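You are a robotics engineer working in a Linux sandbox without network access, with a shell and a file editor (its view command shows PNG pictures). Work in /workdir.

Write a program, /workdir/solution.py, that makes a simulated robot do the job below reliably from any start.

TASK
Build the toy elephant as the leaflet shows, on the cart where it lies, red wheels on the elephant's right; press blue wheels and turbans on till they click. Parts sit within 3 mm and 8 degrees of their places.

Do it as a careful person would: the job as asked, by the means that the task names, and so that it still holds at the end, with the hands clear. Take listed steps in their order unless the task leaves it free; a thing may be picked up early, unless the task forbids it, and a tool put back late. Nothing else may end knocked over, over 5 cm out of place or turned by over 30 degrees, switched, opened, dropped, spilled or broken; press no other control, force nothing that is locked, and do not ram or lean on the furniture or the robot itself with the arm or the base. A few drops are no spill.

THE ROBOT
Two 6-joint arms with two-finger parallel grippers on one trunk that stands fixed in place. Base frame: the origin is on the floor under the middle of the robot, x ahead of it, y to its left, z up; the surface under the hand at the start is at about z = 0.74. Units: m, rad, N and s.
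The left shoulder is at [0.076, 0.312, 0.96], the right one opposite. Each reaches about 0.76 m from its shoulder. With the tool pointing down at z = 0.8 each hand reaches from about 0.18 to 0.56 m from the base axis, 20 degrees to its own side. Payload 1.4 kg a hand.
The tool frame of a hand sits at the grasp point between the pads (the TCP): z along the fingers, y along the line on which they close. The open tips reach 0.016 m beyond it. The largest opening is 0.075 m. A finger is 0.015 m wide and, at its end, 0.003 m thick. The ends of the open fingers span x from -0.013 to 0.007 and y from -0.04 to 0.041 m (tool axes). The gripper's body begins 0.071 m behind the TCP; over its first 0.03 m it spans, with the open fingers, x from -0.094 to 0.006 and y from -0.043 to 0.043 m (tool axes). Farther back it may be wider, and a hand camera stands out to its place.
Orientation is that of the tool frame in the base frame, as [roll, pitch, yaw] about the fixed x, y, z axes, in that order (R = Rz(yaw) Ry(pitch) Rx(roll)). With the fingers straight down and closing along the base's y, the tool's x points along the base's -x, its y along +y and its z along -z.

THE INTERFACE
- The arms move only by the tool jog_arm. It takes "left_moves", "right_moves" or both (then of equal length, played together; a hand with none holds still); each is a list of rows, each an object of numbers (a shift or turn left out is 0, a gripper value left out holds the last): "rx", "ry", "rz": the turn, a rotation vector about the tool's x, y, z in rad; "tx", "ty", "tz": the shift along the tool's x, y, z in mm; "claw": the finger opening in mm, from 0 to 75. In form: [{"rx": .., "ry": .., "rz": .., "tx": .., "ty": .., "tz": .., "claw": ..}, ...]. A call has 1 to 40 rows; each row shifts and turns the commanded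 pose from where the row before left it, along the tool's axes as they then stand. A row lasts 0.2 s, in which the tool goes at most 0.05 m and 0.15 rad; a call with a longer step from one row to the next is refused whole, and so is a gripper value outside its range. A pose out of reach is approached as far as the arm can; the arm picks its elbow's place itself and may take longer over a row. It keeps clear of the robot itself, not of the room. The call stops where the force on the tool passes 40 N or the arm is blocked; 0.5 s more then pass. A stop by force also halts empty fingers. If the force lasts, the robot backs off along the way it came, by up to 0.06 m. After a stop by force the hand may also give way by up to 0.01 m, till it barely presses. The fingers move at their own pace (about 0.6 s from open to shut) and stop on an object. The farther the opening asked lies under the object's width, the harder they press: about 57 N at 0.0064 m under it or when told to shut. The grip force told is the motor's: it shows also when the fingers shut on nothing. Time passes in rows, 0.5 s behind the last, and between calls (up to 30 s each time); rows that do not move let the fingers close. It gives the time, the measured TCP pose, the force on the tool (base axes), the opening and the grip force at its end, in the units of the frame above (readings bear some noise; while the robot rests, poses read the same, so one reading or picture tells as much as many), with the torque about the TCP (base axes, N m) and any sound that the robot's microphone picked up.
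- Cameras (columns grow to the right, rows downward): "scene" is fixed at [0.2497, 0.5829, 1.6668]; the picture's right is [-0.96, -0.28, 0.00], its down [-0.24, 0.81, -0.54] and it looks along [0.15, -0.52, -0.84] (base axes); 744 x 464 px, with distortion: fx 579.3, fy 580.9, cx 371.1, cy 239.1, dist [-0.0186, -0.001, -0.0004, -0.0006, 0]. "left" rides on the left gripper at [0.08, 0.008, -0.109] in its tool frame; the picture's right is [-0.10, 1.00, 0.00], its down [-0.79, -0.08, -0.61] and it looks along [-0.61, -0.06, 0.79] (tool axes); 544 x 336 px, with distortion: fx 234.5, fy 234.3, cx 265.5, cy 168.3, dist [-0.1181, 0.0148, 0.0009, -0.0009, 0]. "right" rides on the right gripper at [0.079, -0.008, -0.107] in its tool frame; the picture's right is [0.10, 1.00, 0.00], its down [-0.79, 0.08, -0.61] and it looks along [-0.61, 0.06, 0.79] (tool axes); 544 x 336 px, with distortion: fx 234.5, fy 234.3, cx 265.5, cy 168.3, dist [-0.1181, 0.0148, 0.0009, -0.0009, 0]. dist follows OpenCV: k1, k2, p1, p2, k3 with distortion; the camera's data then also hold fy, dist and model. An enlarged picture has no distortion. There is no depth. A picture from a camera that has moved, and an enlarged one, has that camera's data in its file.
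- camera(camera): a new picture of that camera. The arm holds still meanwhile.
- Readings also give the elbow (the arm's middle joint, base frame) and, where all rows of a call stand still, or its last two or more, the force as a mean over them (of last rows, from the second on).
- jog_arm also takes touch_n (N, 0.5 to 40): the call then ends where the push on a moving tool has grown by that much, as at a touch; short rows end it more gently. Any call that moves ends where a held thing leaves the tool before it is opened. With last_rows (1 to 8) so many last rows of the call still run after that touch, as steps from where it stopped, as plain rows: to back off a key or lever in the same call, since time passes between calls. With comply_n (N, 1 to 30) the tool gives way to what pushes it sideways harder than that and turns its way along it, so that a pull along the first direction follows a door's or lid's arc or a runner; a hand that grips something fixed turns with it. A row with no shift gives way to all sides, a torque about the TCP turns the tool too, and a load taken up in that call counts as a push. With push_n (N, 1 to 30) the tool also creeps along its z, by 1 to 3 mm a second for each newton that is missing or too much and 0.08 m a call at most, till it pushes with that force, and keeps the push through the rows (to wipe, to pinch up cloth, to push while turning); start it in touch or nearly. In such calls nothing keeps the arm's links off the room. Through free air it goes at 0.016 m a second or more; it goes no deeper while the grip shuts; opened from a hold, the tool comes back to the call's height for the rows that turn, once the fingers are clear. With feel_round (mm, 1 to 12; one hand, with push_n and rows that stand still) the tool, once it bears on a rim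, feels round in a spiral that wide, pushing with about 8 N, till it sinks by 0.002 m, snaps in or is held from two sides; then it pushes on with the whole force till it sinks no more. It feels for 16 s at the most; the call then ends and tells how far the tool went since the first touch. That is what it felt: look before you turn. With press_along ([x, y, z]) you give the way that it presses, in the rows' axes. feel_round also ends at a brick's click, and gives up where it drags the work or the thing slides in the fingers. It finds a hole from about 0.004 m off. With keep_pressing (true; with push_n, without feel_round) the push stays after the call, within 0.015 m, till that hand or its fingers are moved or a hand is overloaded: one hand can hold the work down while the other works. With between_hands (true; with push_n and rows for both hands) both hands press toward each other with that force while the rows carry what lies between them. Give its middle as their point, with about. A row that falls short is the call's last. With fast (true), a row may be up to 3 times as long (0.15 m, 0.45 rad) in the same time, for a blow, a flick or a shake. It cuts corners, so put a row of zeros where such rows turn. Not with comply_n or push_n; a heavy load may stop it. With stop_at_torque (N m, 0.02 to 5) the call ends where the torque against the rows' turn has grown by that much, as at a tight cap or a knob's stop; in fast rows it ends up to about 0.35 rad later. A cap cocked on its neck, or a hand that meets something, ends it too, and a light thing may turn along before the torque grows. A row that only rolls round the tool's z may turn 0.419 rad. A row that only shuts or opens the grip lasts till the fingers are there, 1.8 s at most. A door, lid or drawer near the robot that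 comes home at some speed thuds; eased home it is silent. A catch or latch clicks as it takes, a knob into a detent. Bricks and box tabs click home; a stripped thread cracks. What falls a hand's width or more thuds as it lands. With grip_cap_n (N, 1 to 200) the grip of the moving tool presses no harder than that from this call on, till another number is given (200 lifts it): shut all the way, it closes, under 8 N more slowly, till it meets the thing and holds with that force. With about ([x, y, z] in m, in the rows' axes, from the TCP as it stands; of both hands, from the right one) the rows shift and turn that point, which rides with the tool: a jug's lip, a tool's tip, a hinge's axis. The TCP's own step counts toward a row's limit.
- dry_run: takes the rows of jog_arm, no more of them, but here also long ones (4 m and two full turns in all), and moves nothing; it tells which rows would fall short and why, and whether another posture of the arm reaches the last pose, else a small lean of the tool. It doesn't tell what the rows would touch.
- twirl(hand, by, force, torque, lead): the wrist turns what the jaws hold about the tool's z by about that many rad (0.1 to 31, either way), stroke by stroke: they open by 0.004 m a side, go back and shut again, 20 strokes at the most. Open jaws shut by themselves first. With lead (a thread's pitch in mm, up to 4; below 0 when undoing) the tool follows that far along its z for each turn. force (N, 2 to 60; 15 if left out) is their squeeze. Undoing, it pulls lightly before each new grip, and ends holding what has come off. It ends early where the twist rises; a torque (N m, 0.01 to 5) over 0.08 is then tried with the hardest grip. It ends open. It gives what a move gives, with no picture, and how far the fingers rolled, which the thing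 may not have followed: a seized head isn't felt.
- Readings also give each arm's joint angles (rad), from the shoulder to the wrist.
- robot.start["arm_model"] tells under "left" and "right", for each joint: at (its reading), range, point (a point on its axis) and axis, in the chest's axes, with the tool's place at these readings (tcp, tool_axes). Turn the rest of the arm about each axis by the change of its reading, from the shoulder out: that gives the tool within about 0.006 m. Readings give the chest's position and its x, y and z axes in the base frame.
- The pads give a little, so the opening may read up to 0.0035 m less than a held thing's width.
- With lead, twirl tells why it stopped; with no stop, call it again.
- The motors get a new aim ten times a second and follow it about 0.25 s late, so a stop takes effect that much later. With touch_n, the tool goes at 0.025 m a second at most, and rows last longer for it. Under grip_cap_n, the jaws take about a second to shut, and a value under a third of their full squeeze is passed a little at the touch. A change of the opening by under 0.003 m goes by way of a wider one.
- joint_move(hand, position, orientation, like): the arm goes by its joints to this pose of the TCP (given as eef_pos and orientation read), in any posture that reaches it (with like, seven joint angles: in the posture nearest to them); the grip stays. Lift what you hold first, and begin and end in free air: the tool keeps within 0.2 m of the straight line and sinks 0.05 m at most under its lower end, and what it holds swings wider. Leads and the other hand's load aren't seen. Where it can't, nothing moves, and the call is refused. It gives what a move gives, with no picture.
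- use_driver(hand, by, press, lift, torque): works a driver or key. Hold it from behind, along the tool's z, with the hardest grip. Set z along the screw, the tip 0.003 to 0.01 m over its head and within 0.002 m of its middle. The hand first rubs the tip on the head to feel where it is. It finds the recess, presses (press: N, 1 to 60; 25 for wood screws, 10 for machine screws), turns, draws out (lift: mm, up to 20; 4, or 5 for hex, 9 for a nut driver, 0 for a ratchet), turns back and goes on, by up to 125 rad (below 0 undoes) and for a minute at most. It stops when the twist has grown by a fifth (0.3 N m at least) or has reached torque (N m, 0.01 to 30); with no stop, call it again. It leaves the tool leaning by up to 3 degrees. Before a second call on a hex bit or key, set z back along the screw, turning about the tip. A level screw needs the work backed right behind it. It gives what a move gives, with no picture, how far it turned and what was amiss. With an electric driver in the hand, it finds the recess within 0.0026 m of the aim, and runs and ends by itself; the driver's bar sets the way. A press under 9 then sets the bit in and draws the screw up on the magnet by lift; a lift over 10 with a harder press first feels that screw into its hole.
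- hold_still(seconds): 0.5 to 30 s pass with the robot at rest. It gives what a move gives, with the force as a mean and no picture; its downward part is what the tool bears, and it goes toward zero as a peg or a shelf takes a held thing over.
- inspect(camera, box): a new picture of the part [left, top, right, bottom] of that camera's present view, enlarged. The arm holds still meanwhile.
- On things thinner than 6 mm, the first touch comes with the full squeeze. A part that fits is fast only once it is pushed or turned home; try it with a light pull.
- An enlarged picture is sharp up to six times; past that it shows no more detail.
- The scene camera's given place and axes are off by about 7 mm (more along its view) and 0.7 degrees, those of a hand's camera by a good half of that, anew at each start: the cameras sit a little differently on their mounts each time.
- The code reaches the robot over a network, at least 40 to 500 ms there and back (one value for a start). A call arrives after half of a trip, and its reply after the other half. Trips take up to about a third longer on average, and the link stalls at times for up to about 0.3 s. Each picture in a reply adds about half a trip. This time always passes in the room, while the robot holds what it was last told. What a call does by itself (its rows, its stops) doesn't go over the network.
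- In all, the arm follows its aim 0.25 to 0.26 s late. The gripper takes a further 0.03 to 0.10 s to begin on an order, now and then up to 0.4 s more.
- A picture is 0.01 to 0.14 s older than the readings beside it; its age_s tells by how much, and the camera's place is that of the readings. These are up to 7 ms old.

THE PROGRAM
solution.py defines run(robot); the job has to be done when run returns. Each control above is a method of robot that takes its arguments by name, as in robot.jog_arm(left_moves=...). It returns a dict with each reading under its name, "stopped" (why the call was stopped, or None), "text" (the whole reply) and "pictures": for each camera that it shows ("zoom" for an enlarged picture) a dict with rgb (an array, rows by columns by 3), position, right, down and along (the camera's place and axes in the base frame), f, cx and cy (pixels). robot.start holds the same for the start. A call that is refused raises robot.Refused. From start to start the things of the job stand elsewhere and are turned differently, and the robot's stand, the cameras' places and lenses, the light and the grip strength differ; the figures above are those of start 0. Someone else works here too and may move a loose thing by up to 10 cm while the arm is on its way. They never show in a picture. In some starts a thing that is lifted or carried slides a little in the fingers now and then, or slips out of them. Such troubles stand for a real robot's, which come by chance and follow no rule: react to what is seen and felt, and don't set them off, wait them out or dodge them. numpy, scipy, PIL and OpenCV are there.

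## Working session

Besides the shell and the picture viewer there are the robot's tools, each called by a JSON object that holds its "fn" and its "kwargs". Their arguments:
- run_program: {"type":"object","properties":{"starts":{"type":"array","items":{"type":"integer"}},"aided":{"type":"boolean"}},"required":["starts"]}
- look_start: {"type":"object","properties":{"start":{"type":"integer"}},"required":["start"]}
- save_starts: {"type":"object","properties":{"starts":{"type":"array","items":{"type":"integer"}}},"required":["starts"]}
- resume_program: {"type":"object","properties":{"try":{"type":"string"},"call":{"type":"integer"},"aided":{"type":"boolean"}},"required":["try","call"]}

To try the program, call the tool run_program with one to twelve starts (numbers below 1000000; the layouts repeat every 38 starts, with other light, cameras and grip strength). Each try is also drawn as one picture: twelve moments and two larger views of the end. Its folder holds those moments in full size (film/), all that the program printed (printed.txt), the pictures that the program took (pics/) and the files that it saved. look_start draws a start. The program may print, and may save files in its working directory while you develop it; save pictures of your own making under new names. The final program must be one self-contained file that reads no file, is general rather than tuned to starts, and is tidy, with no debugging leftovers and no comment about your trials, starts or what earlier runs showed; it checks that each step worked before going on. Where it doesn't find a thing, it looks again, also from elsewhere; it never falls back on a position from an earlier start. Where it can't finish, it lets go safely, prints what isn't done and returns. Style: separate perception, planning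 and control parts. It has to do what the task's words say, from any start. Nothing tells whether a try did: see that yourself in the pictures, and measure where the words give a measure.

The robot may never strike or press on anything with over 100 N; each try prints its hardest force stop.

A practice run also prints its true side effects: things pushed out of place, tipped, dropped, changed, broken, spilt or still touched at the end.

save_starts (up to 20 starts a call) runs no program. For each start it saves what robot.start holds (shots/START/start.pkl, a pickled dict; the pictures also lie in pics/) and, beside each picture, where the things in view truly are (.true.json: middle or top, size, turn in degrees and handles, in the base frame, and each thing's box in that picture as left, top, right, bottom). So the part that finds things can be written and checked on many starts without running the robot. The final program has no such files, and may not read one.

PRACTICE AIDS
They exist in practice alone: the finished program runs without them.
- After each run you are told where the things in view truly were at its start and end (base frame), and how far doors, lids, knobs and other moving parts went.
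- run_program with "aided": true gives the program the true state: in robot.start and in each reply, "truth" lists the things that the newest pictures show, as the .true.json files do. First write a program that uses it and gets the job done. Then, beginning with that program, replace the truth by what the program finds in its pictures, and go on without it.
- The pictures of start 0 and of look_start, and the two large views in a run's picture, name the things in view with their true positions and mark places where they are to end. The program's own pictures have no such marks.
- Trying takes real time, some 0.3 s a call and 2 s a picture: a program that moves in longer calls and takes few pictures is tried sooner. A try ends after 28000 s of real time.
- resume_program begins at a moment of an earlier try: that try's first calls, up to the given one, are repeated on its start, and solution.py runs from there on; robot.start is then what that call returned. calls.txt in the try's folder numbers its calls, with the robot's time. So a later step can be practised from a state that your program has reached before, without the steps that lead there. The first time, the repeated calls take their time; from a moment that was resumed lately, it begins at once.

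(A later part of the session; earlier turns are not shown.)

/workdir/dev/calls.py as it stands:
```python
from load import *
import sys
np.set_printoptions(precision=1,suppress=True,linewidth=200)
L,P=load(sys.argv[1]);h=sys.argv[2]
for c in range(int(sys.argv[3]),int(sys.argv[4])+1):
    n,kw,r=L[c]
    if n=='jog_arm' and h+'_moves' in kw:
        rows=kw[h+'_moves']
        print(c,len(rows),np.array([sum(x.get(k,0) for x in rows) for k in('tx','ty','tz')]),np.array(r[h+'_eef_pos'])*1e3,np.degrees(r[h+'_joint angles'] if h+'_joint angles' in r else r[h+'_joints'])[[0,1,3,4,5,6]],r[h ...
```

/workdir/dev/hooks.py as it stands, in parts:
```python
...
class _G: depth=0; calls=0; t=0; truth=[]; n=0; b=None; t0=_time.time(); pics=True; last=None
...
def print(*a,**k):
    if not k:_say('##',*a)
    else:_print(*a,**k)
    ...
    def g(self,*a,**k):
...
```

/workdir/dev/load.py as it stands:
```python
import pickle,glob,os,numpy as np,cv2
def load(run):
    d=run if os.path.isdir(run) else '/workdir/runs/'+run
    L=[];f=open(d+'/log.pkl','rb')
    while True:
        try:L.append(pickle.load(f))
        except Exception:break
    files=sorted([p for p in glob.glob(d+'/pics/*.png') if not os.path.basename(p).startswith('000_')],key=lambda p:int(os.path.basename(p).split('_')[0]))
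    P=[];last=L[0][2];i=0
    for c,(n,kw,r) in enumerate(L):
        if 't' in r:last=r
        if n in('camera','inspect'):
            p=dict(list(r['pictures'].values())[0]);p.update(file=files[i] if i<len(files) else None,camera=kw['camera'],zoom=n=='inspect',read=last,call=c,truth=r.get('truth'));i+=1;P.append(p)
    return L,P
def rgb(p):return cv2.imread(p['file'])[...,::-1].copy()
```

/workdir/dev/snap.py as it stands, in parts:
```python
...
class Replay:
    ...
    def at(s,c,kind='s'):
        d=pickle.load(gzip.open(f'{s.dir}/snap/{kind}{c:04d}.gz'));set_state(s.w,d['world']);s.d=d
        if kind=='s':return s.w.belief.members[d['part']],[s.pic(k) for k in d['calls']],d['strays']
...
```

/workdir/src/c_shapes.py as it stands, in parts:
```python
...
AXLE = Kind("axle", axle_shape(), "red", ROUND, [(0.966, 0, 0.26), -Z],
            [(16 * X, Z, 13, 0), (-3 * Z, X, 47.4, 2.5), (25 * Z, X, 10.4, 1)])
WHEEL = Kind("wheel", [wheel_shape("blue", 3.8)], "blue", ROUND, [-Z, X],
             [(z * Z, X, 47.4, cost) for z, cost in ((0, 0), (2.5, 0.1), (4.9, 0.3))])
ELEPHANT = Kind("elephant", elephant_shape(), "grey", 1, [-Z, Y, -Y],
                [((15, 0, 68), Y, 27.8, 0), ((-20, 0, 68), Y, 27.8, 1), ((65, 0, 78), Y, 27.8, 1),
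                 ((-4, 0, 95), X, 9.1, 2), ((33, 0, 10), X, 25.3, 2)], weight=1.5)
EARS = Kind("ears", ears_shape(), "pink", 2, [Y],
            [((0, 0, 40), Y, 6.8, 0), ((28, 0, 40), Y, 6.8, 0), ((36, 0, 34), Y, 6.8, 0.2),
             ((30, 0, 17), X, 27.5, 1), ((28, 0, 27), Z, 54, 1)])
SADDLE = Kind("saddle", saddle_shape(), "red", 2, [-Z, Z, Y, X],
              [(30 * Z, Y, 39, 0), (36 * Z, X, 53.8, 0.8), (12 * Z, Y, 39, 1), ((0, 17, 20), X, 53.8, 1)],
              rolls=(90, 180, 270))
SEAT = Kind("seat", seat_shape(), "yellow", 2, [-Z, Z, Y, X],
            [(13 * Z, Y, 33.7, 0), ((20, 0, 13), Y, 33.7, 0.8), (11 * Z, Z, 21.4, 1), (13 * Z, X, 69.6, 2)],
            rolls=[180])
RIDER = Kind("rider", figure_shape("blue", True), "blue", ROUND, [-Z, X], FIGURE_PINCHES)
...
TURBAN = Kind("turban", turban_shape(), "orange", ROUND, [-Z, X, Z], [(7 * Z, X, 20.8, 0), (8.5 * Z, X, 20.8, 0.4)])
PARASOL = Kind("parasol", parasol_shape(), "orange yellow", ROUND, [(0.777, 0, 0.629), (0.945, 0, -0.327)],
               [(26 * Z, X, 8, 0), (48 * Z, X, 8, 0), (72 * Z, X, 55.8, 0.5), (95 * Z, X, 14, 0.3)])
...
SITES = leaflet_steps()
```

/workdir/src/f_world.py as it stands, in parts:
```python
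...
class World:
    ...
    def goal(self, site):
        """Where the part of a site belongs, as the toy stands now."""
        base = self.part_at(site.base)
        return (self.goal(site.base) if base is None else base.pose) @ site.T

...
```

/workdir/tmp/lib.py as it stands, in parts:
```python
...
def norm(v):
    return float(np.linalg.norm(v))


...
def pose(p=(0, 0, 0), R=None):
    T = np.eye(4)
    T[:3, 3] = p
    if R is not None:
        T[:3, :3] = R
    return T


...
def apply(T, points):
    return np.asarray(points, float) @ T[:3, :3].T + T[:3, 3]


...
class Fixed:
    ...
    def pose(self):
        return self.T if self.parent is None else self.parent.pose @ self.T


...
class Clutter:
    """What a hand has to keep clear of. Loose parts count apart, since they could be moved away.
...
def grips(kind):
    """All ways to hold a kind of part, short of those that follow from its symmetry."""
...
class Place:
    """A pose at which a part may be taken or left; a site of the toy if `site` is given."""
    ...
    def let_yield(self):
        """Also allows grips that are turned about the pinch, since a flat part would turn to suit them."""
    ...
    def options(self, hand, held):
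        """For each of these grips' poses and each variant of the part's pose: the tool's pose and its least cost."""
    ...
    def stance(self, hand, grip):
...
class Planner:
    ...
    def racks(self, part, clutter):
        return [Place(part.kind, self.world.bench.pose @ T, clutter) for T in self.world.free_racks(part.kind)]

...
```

View /workdir/tmp/v.png

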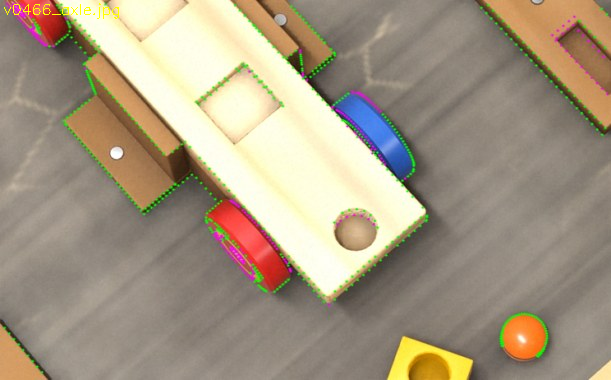

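View /workdir/runs/030_start126/film.png

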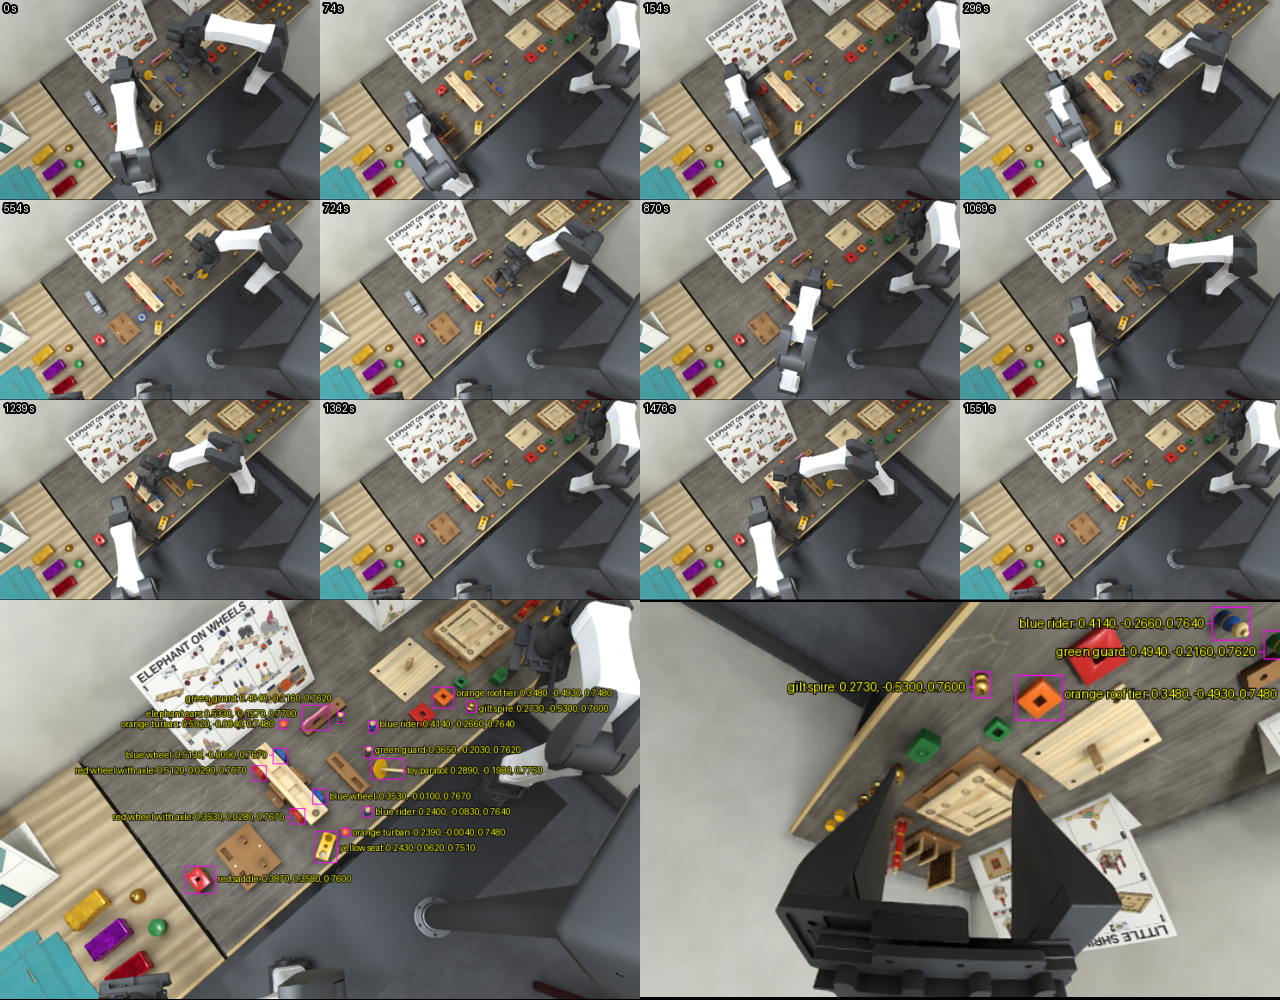

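```bash
cd /workdir/dev; python calls.py 030_start126 left 457 468 elephant | cut -c1-220; ls ../runs/030_start126/pics | grep left | tail -3; cd ..; python - <<'E'
import cv2,glob,numpy as np
fs=sorted(glob.glob('/workdir/runs/030_start126/pics/*'))
print(len(fs),fs[-5:])
a=cv2.imread('/workdir/runs/030_start126/v0482_obs.jpg');b=cv2.imread('/workdir/runs/030_start126/film/06_870s.png')
cv2.imwrite('/workdir/tmp/v.png',np.hstack([cv2.resize(a,(744,464)),cv2.resize(b,(744,464))]))
E
```

```text
458 21 [ 170.5 -187.  -142.9] [288.6 190.5 920.9] [ 22.7 -10.7 127.5  45.3  78.6 -27.7] [0.6, -0.5, -1.2] 0.0275 [([0.286, 0.197, 0.899], 126.0, 0), ([0.533, -0.157, 0.77], -90.0, 0)]
459 33 [35.8  1.8 91.3] [288.2 190.2 826. ] [ 22.8  -0.5 142.7  19.7  78.6 -27.5] [0.1, 0.9, -0.2] 0.0275 [([0.286, 0.197, 0.804], 126.0, 0), ([0.533, -0.157, 0.77], -90.0, 0)]
460 2 [ 1.9 -0.5 -1.4] [285.8 191.2 825.2] [ 22.8  -0.5 142.9  20.1  78.7 -27.5] [-0.2, -0.1, -1.3] 0.0275 [([0.284, 0.198, 0.804], 126.0, 0), ([0.533, -0.157, 0.77], -90.0, 0)]
461 2 [0 0 0] [285.9 191.2 825.3] [ 22.9  -0.5 142.9  20.1  78.9 -27.4] [0.0, 0.4, -1.0] 0.0455 [([0.282, 0.192, 0.802], 127.0, 7), ([0.533, -0.157, 0.77], -90.0, 0)]
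462 24 [ -43.    -1.3 -108.7] [289.9 190.1 941.2] [ 22.7 -11.5 123.5  50.   78.7 -27.6] [0.0, 0.4, -0.7] 0.0455 [([-0.02, 0.174, 0.097], 18.0, 29), ([0.533, -0.157, 0.77], -90.0, 0)]
463 2 [0.1 0.3 1.8] [289.8 189.8 941.2] [ 22.8 -11.5 123.5  49.9  78.7 -27.6] [-0.2, -0.1, -0.5] 0.0455 [([-0.02, 0.174, 0.097], 18.0, 29), ([0.533, -0.157, 0.77], -90.0, 0)]
464 23 [ 85.4 319.1 -99.6] [ 195.   489.1 1002.1] [-54.7 -15.1 112.1  65.5  90.4   2.4] [0.2, -0.1, 0.4] 0.0455 [([-0.02, 0.174, 0.097], 18.0, 29), ([0.533, -0.157, 0.77], -90.0, 0)]
467 24 [ 282.5 -469.5   13.3] [308.5   5.9 883.1] [ 55.   21.4 101.4  48.7 116.2  80.7] [-0.6, 0.9, -0.2] 0.0455 [([-0.02, 0.174, 0.097], 18.0, 29), ([0.533, -0.157, 0.77], -90.0, 0)]
744_left.png
751_left.json
751_left.png
778 ['/workdir/runs/030_start126/pics/750_scene.png', '/workdir/runs/030_start126/pics/751_left.json', '/workdir/runs/030_start126/pics/751_left.png', '/workdir/runs/030_start126/pics/752_right.json', '/workdir/runs/030_start126/pics/752_right.png']
```

View /workdir/tmp/v.png

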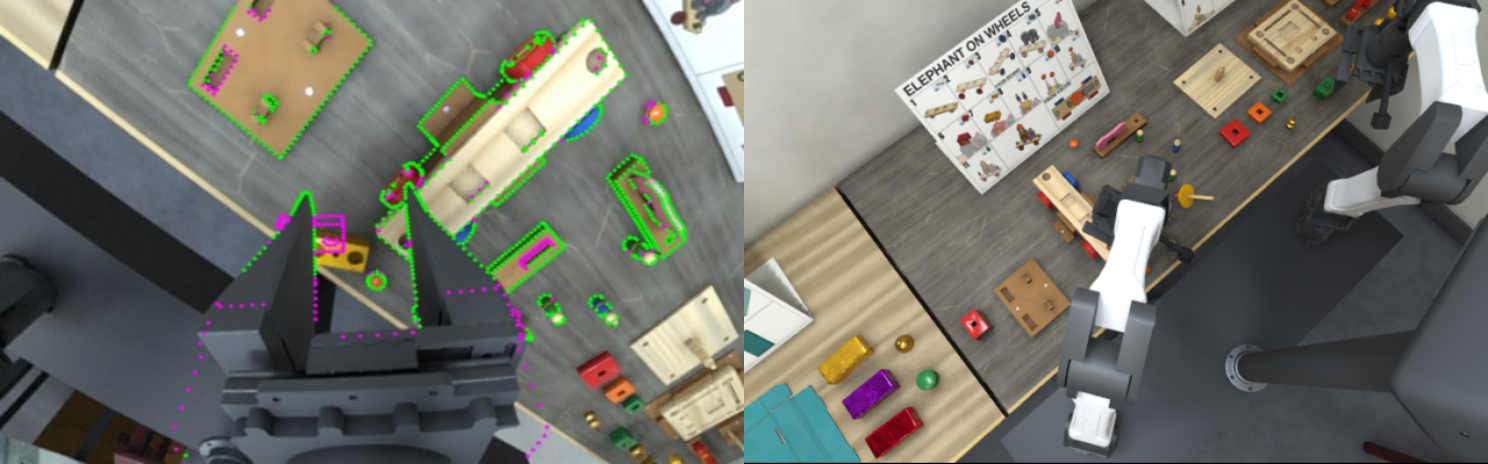

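```bash
cd /workdir; sed -n 1,75p src/c_shapes.py; grep -n "^EARS" -B3 -A8 src/c_shapes.py; sed -n 205,222p src/c_shapes.py; dev/tr.sh 030_start14 470 530 200 | grep -v "settle\|route" | grep -i "ears\|ADV"; ls runs/030_start14/snap | grep ^a | tail -3
```

```text
# ======================================================================
# The kit: shapes of the parts and of the holders screwed to the table
# ======================================================================

def holder_shapes():
    """The cradle and the three racks, measured from the middle of the cradle's foot."""
    cradle = [block(0, 0, 134.1, 59.4, 0, 39, "brown")]
    for side in (-1, 1):
        cradle += [block(0, 34.2 * side, 59.6, 11.5, 0, 48.4, "brown"),
                   block(0, 49.8 * side, 59.6, 20, 0, 5.3, "brown")]
    axle_rack = [block(-75, 200.1, 139.8, 111.8, 0, 11.5, "brown",
                       [oblong(x, 238, 42.6, 15.1) for x in (-115, -35)])]
    for x in (-115, -35):
        fork = [(-11.9, 12), (11.9, 12), (11.9, 29.8), (5.8, 29.8), (5.8, 22), (-5.8, 22), (-5.8, 29.8), (-11.9, 29.8)]
        axle_rack.append(cutout([np.add(fork, (x, 0))], 178.1, 188, "brown"))
    wheel_rack = [block(-75.1, -150, 139.8, 39.8, 0, 11.5, "brown",
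                        [oblong(x, -150, 42.6, 15.1) for x in (-115, -35)])]
    ear_rack = [block(100.1, -215.2, 35.8, 149.8, 0, 15.4, "brown",
                      [oblong(100, -187, 8.4, 80), circle(100, -270.4, 5.1)])]
    return cradle, axle_rack, wheel_rack, ear_rack


def cart_shape():
    pockets = [oblong(33.2 * end, 0, 27.8, 29.7) for end in (-1, 1)]
    holes = [circle(113.1 * end, 0, 10.2) for end in (-1, 1)]
    shape = [block(0, 0, 256, 59.8, *layer) for layer in
             ((39, 43.1, "pine"), (43.1, 47.4, "pine", holes), (47.4, 53.1, "pine", holes + pockets))]
    for x in (-80.1, 80.1):
        shape.append(cutout([oblong(x, 30.2, 25.5, 22), circle(x, 27.8, 6.6, 16)], -29.9, 29.9, "pine"))
        shape.append(cutout([circle(x, 27.8, 6.8, 16)], -28.8, 28.8, "pine"))
        shape.append(cutout([circle(x, 27.8, 5.7, 16)], -28.9, 28.9, "black"))
    return shape


def wheel_shape(paint, hub):
    face = [(11.9, 6.5, "yellow"), (16, 6.5, paint), (22.1, 6.5), (23.7, 4.9)]
    back = [(23.7, 4.9), (22.1, 6.5), (16, 6.5, "yellow"), (11.9, 6.5, paint), (hub, 6.5), (hub, -6.5)]
    return Lathe([(hub, -6.5, paint)] + [(r, -z, *rest) for r, z, *rest in face] + back)


def axle_shape():
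    return [wheel_shape("red", 5.2),
            Lathe([(0, -6.5, "beech"), (5.2, -6.5), (5.2, 68.7), (3.5, 70.7), (3.5, 81), (2.6, 82.5), (0, 82.5)])]


def figure_shape(paint, peg):
    body = [(0, 0, paint), (8, 0), (8.8, 1), (8.8, 14.6, "yellow"), (8.8, 17.8, paint), (8.8, 20.8),
            (7.4, 25.5), (5.1, 28.5)]
    head = [(7.9 * np.cos(a), 35.7 + 7.9 * np.sin(a), "beech") for a in np.arange(-54, 91, 18) * DEG]
    if peg:
        head = head[:-2] + [(3.2, 43.3), (3.2, 46.5), (2.3, 47.4), (0, 47.4)]
    return [Lathe(body + head)]


def turban_shape():
    return [Lathe([(0, 5, "orange"), (3.2, 5), (3.2, 0), (8.6, 0), (10.4, 2.5), (10.4, 4.8, "white"),
                   (10.4, 7.4, "orange"), (10.4, 10.4), (8, 13.5), (4, 15.6), (0, 16)])]


def parasol_shape():
    return [Lathe([(0, 0, "beech"), (3, 0), (4, 1), (4, 70)]),
            Lathe([(0, 70, "yellow"), (27.9, 70), (27.9, 74.1, "orange"), (19.8, 82.1), (17, 83.5),
                   (7, 88), (7, 100), (4.5, 102.7), (0, 102.7)])]


def elephant_shape():
    """Its origin lies on the ground between the feet; the trunk points along +x."""
    side = [(-45.7, 0), (-20.4, 0), (-20.4, 24), (-17.1, 29.5), (-12, 31.4), (12, 31.4), (17.1, 29.5), (20.4, 24), (20.4, 0),
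            (45.7, 0), (45.7, 43), (49, 45.9), (64, 47.9), (70, 52.7), (72.5, 50), (72.2, 30), (74.6, 24),
            (81, 18.5), (87, 18), (94.2, 24), (95.5, 28), (90.5, 29.2), (86.5, 27.2), (84.3, 31),
            (84, 38), (93.3, 77), (91, 83), (84.4, 94), (81, 98.9), (74, 101.5), (54.1, 101.5),
            (54.1, 77.3), (46.1, 77.3), (46.1, 101.5), (38.3, 99.6), (32.4, 87.4), (-37, 87.4), (-42.5, 85.5),
            (-49.9, 74), (-53.7, 67), (-45.7, 34)]
198-ELEPHANT = Kind("elephant", elephant_shape(), "grey", 1, [-Z, Y, -Y],
199-                [((15, 0, 68), Y, 27.8, 0), ((-20, 0, 68), Y, 27.8, 1), ((65, 0, 78), Y, 27.8, 1),
200-                 ((-4, 0, 95), X, 9.1, 2), ((33, 0, 10), X, 25.3, 2)], weight=1.5)
201:EARS = Kind("ears", ears_shape(), "pink", 2, [Y],
202-            [((0, 0, 40), Y, 6.8, 0), ((28, 0, 40), Y, 6.8, 0), ((36, 0, 34), Y, 6.8, 0.2),
203-             ((30, 0, 17), X, 27.5, 1), ((28, 0, 27), Z, 54, 1)])
204-SADDLE = Kind("saddle", saddle_shape(), "red", 2, [-Z, Z, Y, X],
205-              [(30 * Z, Y, 39, 0), (36 * Z, X, 53.8, 0.8), (12 * Z, Y, 39, 1), ((0, 17, 20), X, 53.8, 1)],
206-              rolls=(90, 180, 270))
207-SEAT = Kind("seat", seat_shape(), "yellow", 2, [-Z, Z, Y, X],
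208-            [(13 * Z, Y, 33.7, 0), ((20, 0, 13), Y, 33.7, 0.8), (11 * Z, Z, 21.4, 1), (13 * Z, X, 69.6, 2)],
209-            rolls=[180])
              [(30 * Z, Y, 39, 0), (36 * Z, X, 53.8, 0.8), (12 * Z, Y, 39, 1), ((0, 17, 20), X, 53.8, 1)],
              rolls=(90, 180, 270))
SEAT = Kind("seat", seat_shape(), "yellow", 2, [-Z, Z, Y, X],
            [(13 * Z, Y, 33.7, 0), ((20, 0, 13), Y, 33.7, 0.8), (11 * Z, Z, 21.4, 1), (13 * Z, X, 69.6, 2)],
            rolls=[180])
RIDER = Kind("rider", figure_shape("blue", True), "blue", ROUND, [-Z, X], FIGURE_PINCHES)
GUARD = Kind("guard", figure_shape("green", False), "green", ROUND, [-Z, X], FIGURE_PINCHES)
TURBAN = Kind("turban", turban_shape(), "orange", ROUND, [-Z, X, Z], [(7 * Z, X, 20.8, 0), (8.5 * Z, X, 20.8, 0.4)])
PARASOL = Kind("parasol", parasol_shape(), "orange yellow", ROUND, [(0.777, 0, 0.629), (0.945, 0, -0.327)],
               [(26 * Z, X, 8, 0), (48 * Z, X, 8, 0), (72 * Z, X, 55.8, 0.5), (95 * Z, X, 14, 0.3)])
LOOSE_KINDS = (PARASOL, ELEPHANT, SADDLE, SEAT, RIDER, RIDER, GUARD, GUARD, TURBAN, TURBAN)

ACROSS = rx(np.pi / 2)
RACKED = [(AXLE, pose((x, 238, 27.6), ACROSS)) for x in (-115, -35)]
RACKED += [(WHEEL, pose((x, -150, 27.6), ACROSS)) for x in (-115, -35)]
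RACKED += [(EARS, pose((100, -187, 4), rz(np.pi / 2)))]


[471] follow -> ears True r0.80x49 l0.86x78 / r0.13x24 l0.33x75 err[5.7 0.7 1.3] sd[0.18, 0.22, 0.06]
[477] follow -> ears True r0.28x40 l0.23x104 / r0.35x34 l0.25x106 / l0.63x100 r0.21x30 err[12.5 -4.3 -3. ] sd[0.4, 0.45, 0.44] inhand[14.4 0.8 63.4][-0.908, -0.025, -0.418] w7.7
[483] ## Setback at the ears: STAGED
[493] ADVANCE ears t=913 real=1354 cpu=157
[496] follow -> ears False s0.00x125 / s0.07x131 err[31.6 -51.2 28.3] sd[1.0, 1.0, 0.05]
[500] follow -> ears False r0.09x85 s0.00x125 r0.13x79 / r0.18x71 s0.04x111 r0.16x35 / s0.05x113 r0.06x98 r0.09x94 / r0.17x53 r0.14x53 s0.04x109 err[31.6 -51.2 28.3] sd[1.0, 1.0, 0.05]
[502] find -> ears True scene [5. 1.6 0.6] [612. -53.4 743.6] up-0.00
[508] follow -> ears True r0.77x121 s0.74x150 r0.74x110 / r0.77x122 s0.72x150 r0.73x109 err[5. 1.7 0.6] sd[0.15, 0.13, 0.15]
[508] next_carry ears None .
[508] ## Setback at the ears: no way to do it was found
[517] ADVANCE ears t=967 real=1419 cpu=167
[518] next_carry ears None .
[518] ## Setback at the ears: no way to do it was found
[527] ADVANCE ears t=993 real=1445 cpu=172
[528] next_carry ears None .
[528] ## Setback at the ears: no way to do it was found
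[530] ## Stopped, since no way to do it was found. Not done: ears, saddle, seat, rear rider, front rider, rear turban, front turban, parasol, rear guard, front guard.
a0493.gz
a0517.gz
a0527.gz
```

```bash
cd /workdir; grep -n "def ears_shape" -A12 src/c_shapes.py; grep -n "^class Kind" -A62 src/c_shapes.py; cat > dev/t60.py <<'E'
from snap import *
r=Replay('030_start14');r.at(517,'a');w=r.w;pl=Planner(w)
p=[q for q in w.parts if q.kind is EARS][0]
print(p.pose.round(2),w.bench.pose[:3,3],w.leaflet.pose[:3,3])
cl=Clutter(w,[p]);site=SITES[5]
here=Place(EARS,p.pose,cl).let_yield();goal=Place(EARS,w.goal(site),cl,site)
for name,pc in (('here',here),('goal',goal),('rack',pl.racks(p,cl)[0] if pl.racks(p,cl) else None)):
  if pc is None:print('no rack');continue
  for h in w.hands.values():
    ok=[(g.width,round(pc.stance(h,g).cost,1)) for g in grips(EARS)]
    opt=pc.options(h,np.array([g.T for g in grips(EARS)]))[1].min(1)
    print(name,h.name,{wd:(sum(np.isfinite(c) for x,c in ok if x==wd),min(c for x,c in ok if x==wd),sum(np.isfinite(o) for g,o in zip(grips(EARS),opt) if g.width==wd)) for wd in (6.8,27.5,54)})
E
cd dev; python t60.py
```

```text
84:def ears_shape():
85-    half = [(14.9, 26.4), (14.9, 8.8), (21, 0), (31, 0), (38.5, 7), (42.3, 17), (45, 30), (46, 40),
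86-            (42.9, 47.5), (36, 51.6), (29, 54.1), (21, 51.9), (10, 49.2), (4, 49.5)]
87-    return [cutout([half + [(-x, z) for x, z in half[::-1]]], -3.4, 3.4, "pink")]
88-
89-
90-def saddle_shape():
91-    half = [(14.7, 34.4), (14.7, 0), (19.5, 0), (19.5, 34.4)]
92-    walls = [Prism([np.multiply(half, (side, 1))], -26.9, 26.9, "red", pose(R=np.column_stack([Y, Z, X])))
93-             for side in (-1, 1)]
94-    petal = [(5.9, -22.5), (9.5, -12.5), (12.4, -5), (13.5, 0), (12.4, 5), (9.5, 12.5)]
95-    flower = [(r * np.sin((a + b) * DEG), 17 + r * np.cos((a + b) * DEG)) for a in range(0, 360, 45) for r, b in petal]
96-    prints = [cutout([outline], 16 * side, y * side, paint) for side in (-1, 1)
142:class Kind:
143-    """What is known of one sort of part.
144-
145-    turns: how many turns about its z leave it looking the same (ROUND for a turned part).
146-    rests: the directions that point down when it lies on the table, the usual one first.
147-    pinches: (point, closing axis, width, cost) for each way that the fingers may close on it.
148-    weight: in N, where it is enough to bend an arm.
149-    rolls: the angles about its x axis that leave its outline the same, but not its faces.
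150-    """
151-
152-    def __init__(self, name, shape, paints, turns, rests, pinches, weight=0.0, rolls=()):
153-        self.name, self.shape, self.pinches, self.weight = name, shape, pinches, weight
154-        self.paints = [PAINT[paint] for paint in paints.split()]
155-        self.round = turns == ROUND
156-        self.symmetries = np.array([pose(R=rz(2 * np.pi * i / turns)) for i in range(turns)])
157-        self.points = surface_points(shape, 3)
158-        self.hulls = [Hull(solid.corners) for solid in shape]
159-        self.centre = (self.points.min(0) + self.points.max(0)) / 2
160-        if self.round:
161-            self.centre[:2] = 0
162-        self.radius = np.linalg.norm(self.points - self.centre, axis=1).max()
163-        self.rests = [self.resting(unit(down)) for down in rests]
164-        self.rolls = [turn(angle * DEG * X, self.centre) for angle in rolls]
165-
166-    def nearest(self, T, other):
167-        """Of the poses that look the same as T, the one nearest to another."""
168-        R = T[:3, :3].T @ other[:3, :3]
169-        angle, period = np.arctan2(R[1, 0] - R[0, 1], R[0, 0] + R[1, 1]), 2 * np.pi / len(self.symmetries)
170-        return T @ pose(R=rz(angle if self.round else period * np.round(angle / period)))
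171-
172-    def attitudes(self):
173-        """Orientations some 35 degrees apart that cover all the ways it can look."""
174-        kept = np.eye(3)[None]
175-        for R in Rotation.random(3000, random_state=0).as_matrix():
176-            if np.einsum("aij,bij->ab", R @ self.symmetries[:, :3, :3], kept).max() < 1 + 2 * np.cos(33 * DEG):
177-                kept = np.vstack([kept, [R]])
178-        return kept
179-
180-    def rest_like(self, T):
181-        """The way of resting that is nearest to this pose."""
182-        return max(self.rests, key=lambda rest: ((T @ self.symmetries)[:, 2, :3] @ rest[0][2, :3]).max())
183-
184-    def resting(self, down):
185-        """Its pose on the table with its centre over the origin, and the angle after which that pose repeats."""
186-        R = np.eye(3) if down[2] < -0.999 else pointing(-down).T
187-        period = 2 * np.pi / (len(self.symmetries) if abs(down[2]) > 0.999 else 1)
188-        return pose(np.r_[-(R @ self.centre)[:2], -(self.points @ R[2]).min()], R), period
189-
190-
191-ROUND = 24
192-FIGURE_PINCHES = [(18 * Z, X, 17.6, 0), (9 * Z, X, 17.6, 0.3)]
193-CART = Kind("cart", cart_shape(), "pine", 2, [], [])
194-AXLE = Kind("axle", axle_shape(), "red", ROUND, [(0.966, 0, 0.26), -Z],
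195-            [(16 * X, Z, 13, 0), (-3 * Z, X, 47.4, 2.5), (25 * Z, X, 10.4, 1)])
196-WHEEL = Kind("wheel", [wheel_shape("blue", 3.8)], "blue", ROUND, [-Z, X],
197-             [(z * Z, X, 47.4, cost) for z, cost in ((0, 0), (2.5, 0.1), (4.9, 0.3))])
198-ELEPHANT = Kind("elephant", elephant_shape(), "grey", 1, [-Z, Y, -Y],
199-                [((15, 0, 68), Y, 27.8, 0), ((-20, 0, 68), Y, 27.8, 1), ((65, 0, 78), Y, 27.8, 1),
200-                 ((-4, 0, 95), X, 9.1, 2), ((33, 0, 10), X, 25.3, 2)], weight=1.5)
201-EARS = Kind("ears", ears_shape(), "pink", 2, [Y],
202-            [((0, 0, 40), Y, 6.8, 0), ((28, 0, 40), Y, 6.8, 0), ((36, 0, 34), Y, 6.8, 0.2),
203-             ((30, 0, 17), X, 27.5, 1), ((28, 0, 27), Z, 54, 1)])
204-SADDLE = Kind("saddle", saddle_shape(), "red", 2, [-Z, Z, Y, X],
[[  0.68  -0.    -0.73 631.87]
 [  0.73  -0.     0.68 -71.68]
 [ -0.    -1.     0.   743.47]
 [  0.     0.     0.     1.  ]] [538.61  80.92 740.24] [716.09  48.84 740.86]Traceback (most recent call last):
  File "/workdir/dev/t60.py", line 12, in <module>
    print(name,h.name,{wd:(sum(np.isfinite(c) for x,c in ok if x==wd),min(c for x,c in ok if x==wd),sum(np.isfinite(o) for g,o in zip(grips(EARS),opt) if g.width==wd)) for wd in (6.8,27.5,54)})
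                                                                      ~~~^^^^^^^^^^^^^^^^^^^^^^^^^^
ValueError: min() iterable argument is empty
```

```bash
cd /workdir/dev; sed -i 's/min(c for x,c in ok if x==wd)/min([c for x,c in ok if x==wd]+[99])/' t60.py; cat >> t60.py <<'E'
for k in (AXLE,WHEEL,ELEPHANT,EARS,SADDLE,SEAT,RIDER,TURBAN,PARASOL):
    print(k.name,[(wd,sum(1 for g in grips(k) if g.width==wd and norm(apply(g.T,np.array([0,0,7.]))-pt)<8)) for pt,cl_,wd,c in k.pinches])
E
python t60.py
```

```text
[[  0.68  -0.    -0.73 631.87]
 [  0.73  -0.     0.68 -71.68]
 [ -0.    -1.     0.   743.47]
 [  0.     0.     0.     1.  ]] [538.61  80.92 740.24] [716.09  48.84 740.86]
here left {6.8: (np.int64(0), 99, np.int64(0)), 27.5: (0, 99, 0), 54: (np.int64(0), 99, np.int64(0))}
here right {6.8: (np.int64(0), 99, np.int64(0)), 27.5: (0, 99, 0), 54: (np.int64(0), 99, np.int64(0))}
goal left {6.8: (np.int64(119), np.float64(0.1), np.int64(296)), 27.5: (0, 99, 0), 54: (np.int64(21), np.float64(3.2), np.int64(50))}
goal right {6.8: (np.int64(48), np.float64(0.6), np.int64(104)), 27.5: (0, 99, 0), 54: (np.int64(46), np.float64(3.0), np.int64(170))}
rack left {6.8: (np.int64(0), 99, np.int64(0)), 27.5: (0, 99, 0), 54: (np.int64(0), 99, np.int64(0))}
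rack right {6.8: (np.int64(0), 99, np.int64(0)), 27.5: (0, 99, 0), 54: (np.int64(0), 99, np.int64(0))}
axle [(13, 142), (47.4, 125), (10.4, 74)]
wheel [(47.4, 745), (47.4, 800), (47.4, 749)]
elephant [(27.8, 75), (27.8, 132), (27.8, 143), (9.1, 50), (25.3, 156)]
ears [(6.8, 288), (6.8, 248), (6.8, 263), (27.5, 0), (54, 264)]
saddle [(39, 288), (53.8, 288), (39, 288), (53.8, 288)]
seat [(33.7, 288), (33.7, 267), (21.4, 288), (69.6, 288)]
rider [(17.6, 183), (17.6, 183)]
turban [(20.8, 288), (20.8, 288)]
parasol [(8, 95), (8, 74), (55.8, 134), (14, 32)]
```

```bash
cd /workdir; cat dev/t48.py; grep -n "FINGERS\b.*=" -B14 -A6 src/c_shapes.py | head -60; grep -n "HAND_EXTREMES" src/c_shapes.py
```

```text
from t13 import *
def random_world(seed):
    rng=np.random.default_rng(seed);n=int(rng.integers(20));w=true_world(n);B=w.bench.pose
    if not os.path.exists('/workdir/dev/poses.pkl'):
        pickle.dump([[apply(p.T,p.kind.centre) for p in true_world(k).parts] for k in range(20)],open('/workdir/dev/poses.pkl','wb'))
    poses=pickle.load(open('/workdir/dev/poses.pkl','rb'))
    loose=[p for p in w.parts if w.lies_loose(p)]
    for p in loose:p.known=False
    moved=loose[rng.integers(len(loose))]
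    for p in loose:
        cl=Clutter(w);tree=cKDTree(cl.points[:,:2])
        while True:
            c=poses[rng.integers(20)][w.parts.index(p)][:2]+rng.normal(0,18,2)
            at=apply(B,(*c,0));r=min(norm(at[:2]-h.kinematics.base[:2]) for h in w.hands.values())
            if not 190<r<590 or at[0]<225 or at[0]>640:continue
            if p is moved:c=c+rng.uniform(40,100)*unit(rng.normal(size=2))
            p.T=pose((*c,0),rz(rng.uniform(0,7)))@p.kind.rests[0][0];pts=apply(p.pose,p.points)
            if tree.query(pts[:,:2])[0].min()>4 and pts[:,0].min()>195 and cl.room(Body([(p.kind.hulls,shifted(p.pose,5*Z))]),3)>2:break
        p.known=True
    return w
if __name__=='__main__':
    for s in range(int(sys.argv[1]),int(sys.argv[2])):plan_all(random_world(s),s)
113-    return [Hull(np.multiply(points, (1, side, 1)), padding=padding)
114-            for points, padding in ((tip + neck, 0), (neck + root, 0), (slide, 3))]
115-
116-
117-def hand_shape(side):
118-    """The palm, the motors behind it and the camera on its rod, in the tool's axes."""
119-    camera = apply(pose((80, 8 * side, -109), ry(-37.5 * DEG)), box_corners((-16, -16, -27), (16, 16, -1)))
120-    return [*PALM, rod((-44, 0, -90), (-44, 0, -198), 33), Hull(camera, padding=4), rod((-30, 0, -110), (88, 8 * side, -122), 9)]
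121-
122-
123-PALM = [Hull(box_corners((-94, -43, -92), (6, 43, -64)), padding=3)]
124-HAND_EXTREMES = np.array([(5.5, 0, 16), (-6.3, 0, 16), (105, 0, -118), (93, 0, -100),
125-                          *product((-94, 5), (-25, 25), [-50]), *product((-94, 5), (-43, 43), [-64]), (-44, 0, -200)])
126-SIGHT = [rod((80, 0, -109), (8, 0, -6), 4)]
127:FINGERS = {side: finger_shape(side) for side in (-1, 1)}
128-LINKS = [[rod(60 * Z, 294 * Z, 41, "white")],
129-         [rod(-30 * Z, 282 * Z, 41, "white"), Hull(box_corners((-54, -30, -30), (54, 68, 110)), padding=4)],
130-         [rod(-30 * Z, 104 * Z, 41), rod((0, 0, 68), (0, 102, 68), 38)]]
131-TRUNK = [Hull(box_corners((-90, -450, 790), (168, 450, 858))), rod((-40, 0, 850), (-40, 0, 1600), 55),
132-         *(rod((60, 300 * side, 850), (60, 300 * side, 1005), 88) for side in (-1, 1))]
133-LEAFLET = Hull(box_corners((0, -210, 0), (2, 210, 297)) @ ry(30 * DEG).T + 11 * Z, "paper")
124:HAND_EXTREMES = np.array([(5.5, 0, 16), (-6.3, 0, 16), (105, 0, -118), (93, 0, -100),
```

```bash
cd /workdir; cat dev/t13.py; sed -n 106,115p src/c_shapes.py; grep -n "SPARE_AREA =\|WORK_AREA =\|NEIGHBOURS =" -A2 src/c_shapes.py
```

```text
from off import *
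def plan_all(w,n):
    pl=Planner(w);out=[];t00=time.time()
    for h in w.hands.values():put_hand(h,pl.rest_pose(h))
    for site in SITES:
        for it in range(7):
            t0=time.time();tag='';b=None
            if site.kind in(WHEEL,AXLE):
                b=pl.backing(site.base or site)
                tag='**NOBACK**' if b is None else f'b{b.cost:.1f}'
            t=pl.next_carry(site,b)
            if t is None:
                out.append(f'**FAIL {site.name}**');p=[p for p in w.parts if p.kind is site.kind and p.site is None][0];p.put(site.T,ON_TABLE,w.part_at(site.base));p.site=site;break
            if t.part.kind is not site.kind:tag='clear-'
            p=t.part;h=t.take.hand;[put_hand(k,pl.rest_pose(k)) for k in w.hands.values()]
            a=pl.route(h,shifted(t.take.tool,t.take.lead_out),t.take.opening);put_hand(h,t.take.tool,t.take.grip.width);p.put(inv(t.take.grip.T),ON_TABLE,h);h.held=p
            put_hand(h,shifted(t.take.tool,t.take.lead_in));b=pl.route(h,shifted(t.leave.tool,t.leave.lead_in),h.opening);put_hand(h,t.leave.tool);h.held=None
            p.hand_to(w.part_at(site.base) if t.place.site else w.bench,ON_TABLE);p.site=t.place.site
            put_hand(h,shifted(t.leave.tool,t.leave.lead_out));c=pl.route(h,pl.rest_pose(h),t.leave.opening)
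            if p.site:p.T=site.T
            out.append(f"{tag}{p.kind.name[:3]}:{h.name[0]}{t.cost:.1f}({lean(t.take.tool):.0f}{'s'*int(t.take.askew)},{lean(t.leave.tool):.0f}){'' if p.site else '>'}"+''.join(f'**NOPATH{k}**' for k,v in enumerate((a,b,c)) if v is None)+(f'[{time.time()-t0:.0f}s]' if time.time()-t0>5 else ''))
            if p.site:break
        else:out.append('**LOOP**');break
    print(n,w.bench.T[:2,3],f'{time.time()-t00:.0f}s',*[o for o in out if os.environ.get('ALL') or '*' in o or '>' in o],flush=True)
if __name__=='__main__':
    for n in map(int,sys.argv[1:]):plan_all(true_world(n),n)

def finger_shape(side):
    """One finger in the tool's axes, its pad on the plane y = 0: the tip, the root and the slide."""
    tip = [(5, 0, 16), (5.8, 1.9, 16), (-6.3, 0, 16), (-6.3, 1.9, 16), (6.5, 0, 14), (6.4, 2.5, 14)]
    neck = [(6, 0.7, -10), (6.5, 6.4, -10), (-28.5, 0.5, -10), (-29, 6.5, -10)]
    root = [(6.5, 3.6, -50), (7.4, 21.7, -50), (-69, 3.8, -50), (-69, 23.6, -50)]
    slide = box_corners((-94, 2, -67), (5, 23, -50))
    return [Hull(np.multiply(points, (1, side, 1)), padding=padding)
            for points, padding in ((tip + neck, 0), (neck + root, 0), (slide, 3))]

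135:NEIGHBOURS = [Hull(box_corners(*box)) for box in (
136-    ((-115, -470, 0), (-55, -408, 22)), ((-190, -800, 0), (300, -445, 66)), ((-190, 445, 0), (300, 800, 50)))]
137-NEIGHBOURS += [Hull(LEAFLET_STAND.corners + (195, 700 * side, 0)) for side in (-1, 1)]
138:WORK_AREA = np.array([(-240, -440), (340, 430)])
139:SPARE_AREA = np.array([(-212, -400), (252, 402)])
140-
141-
```

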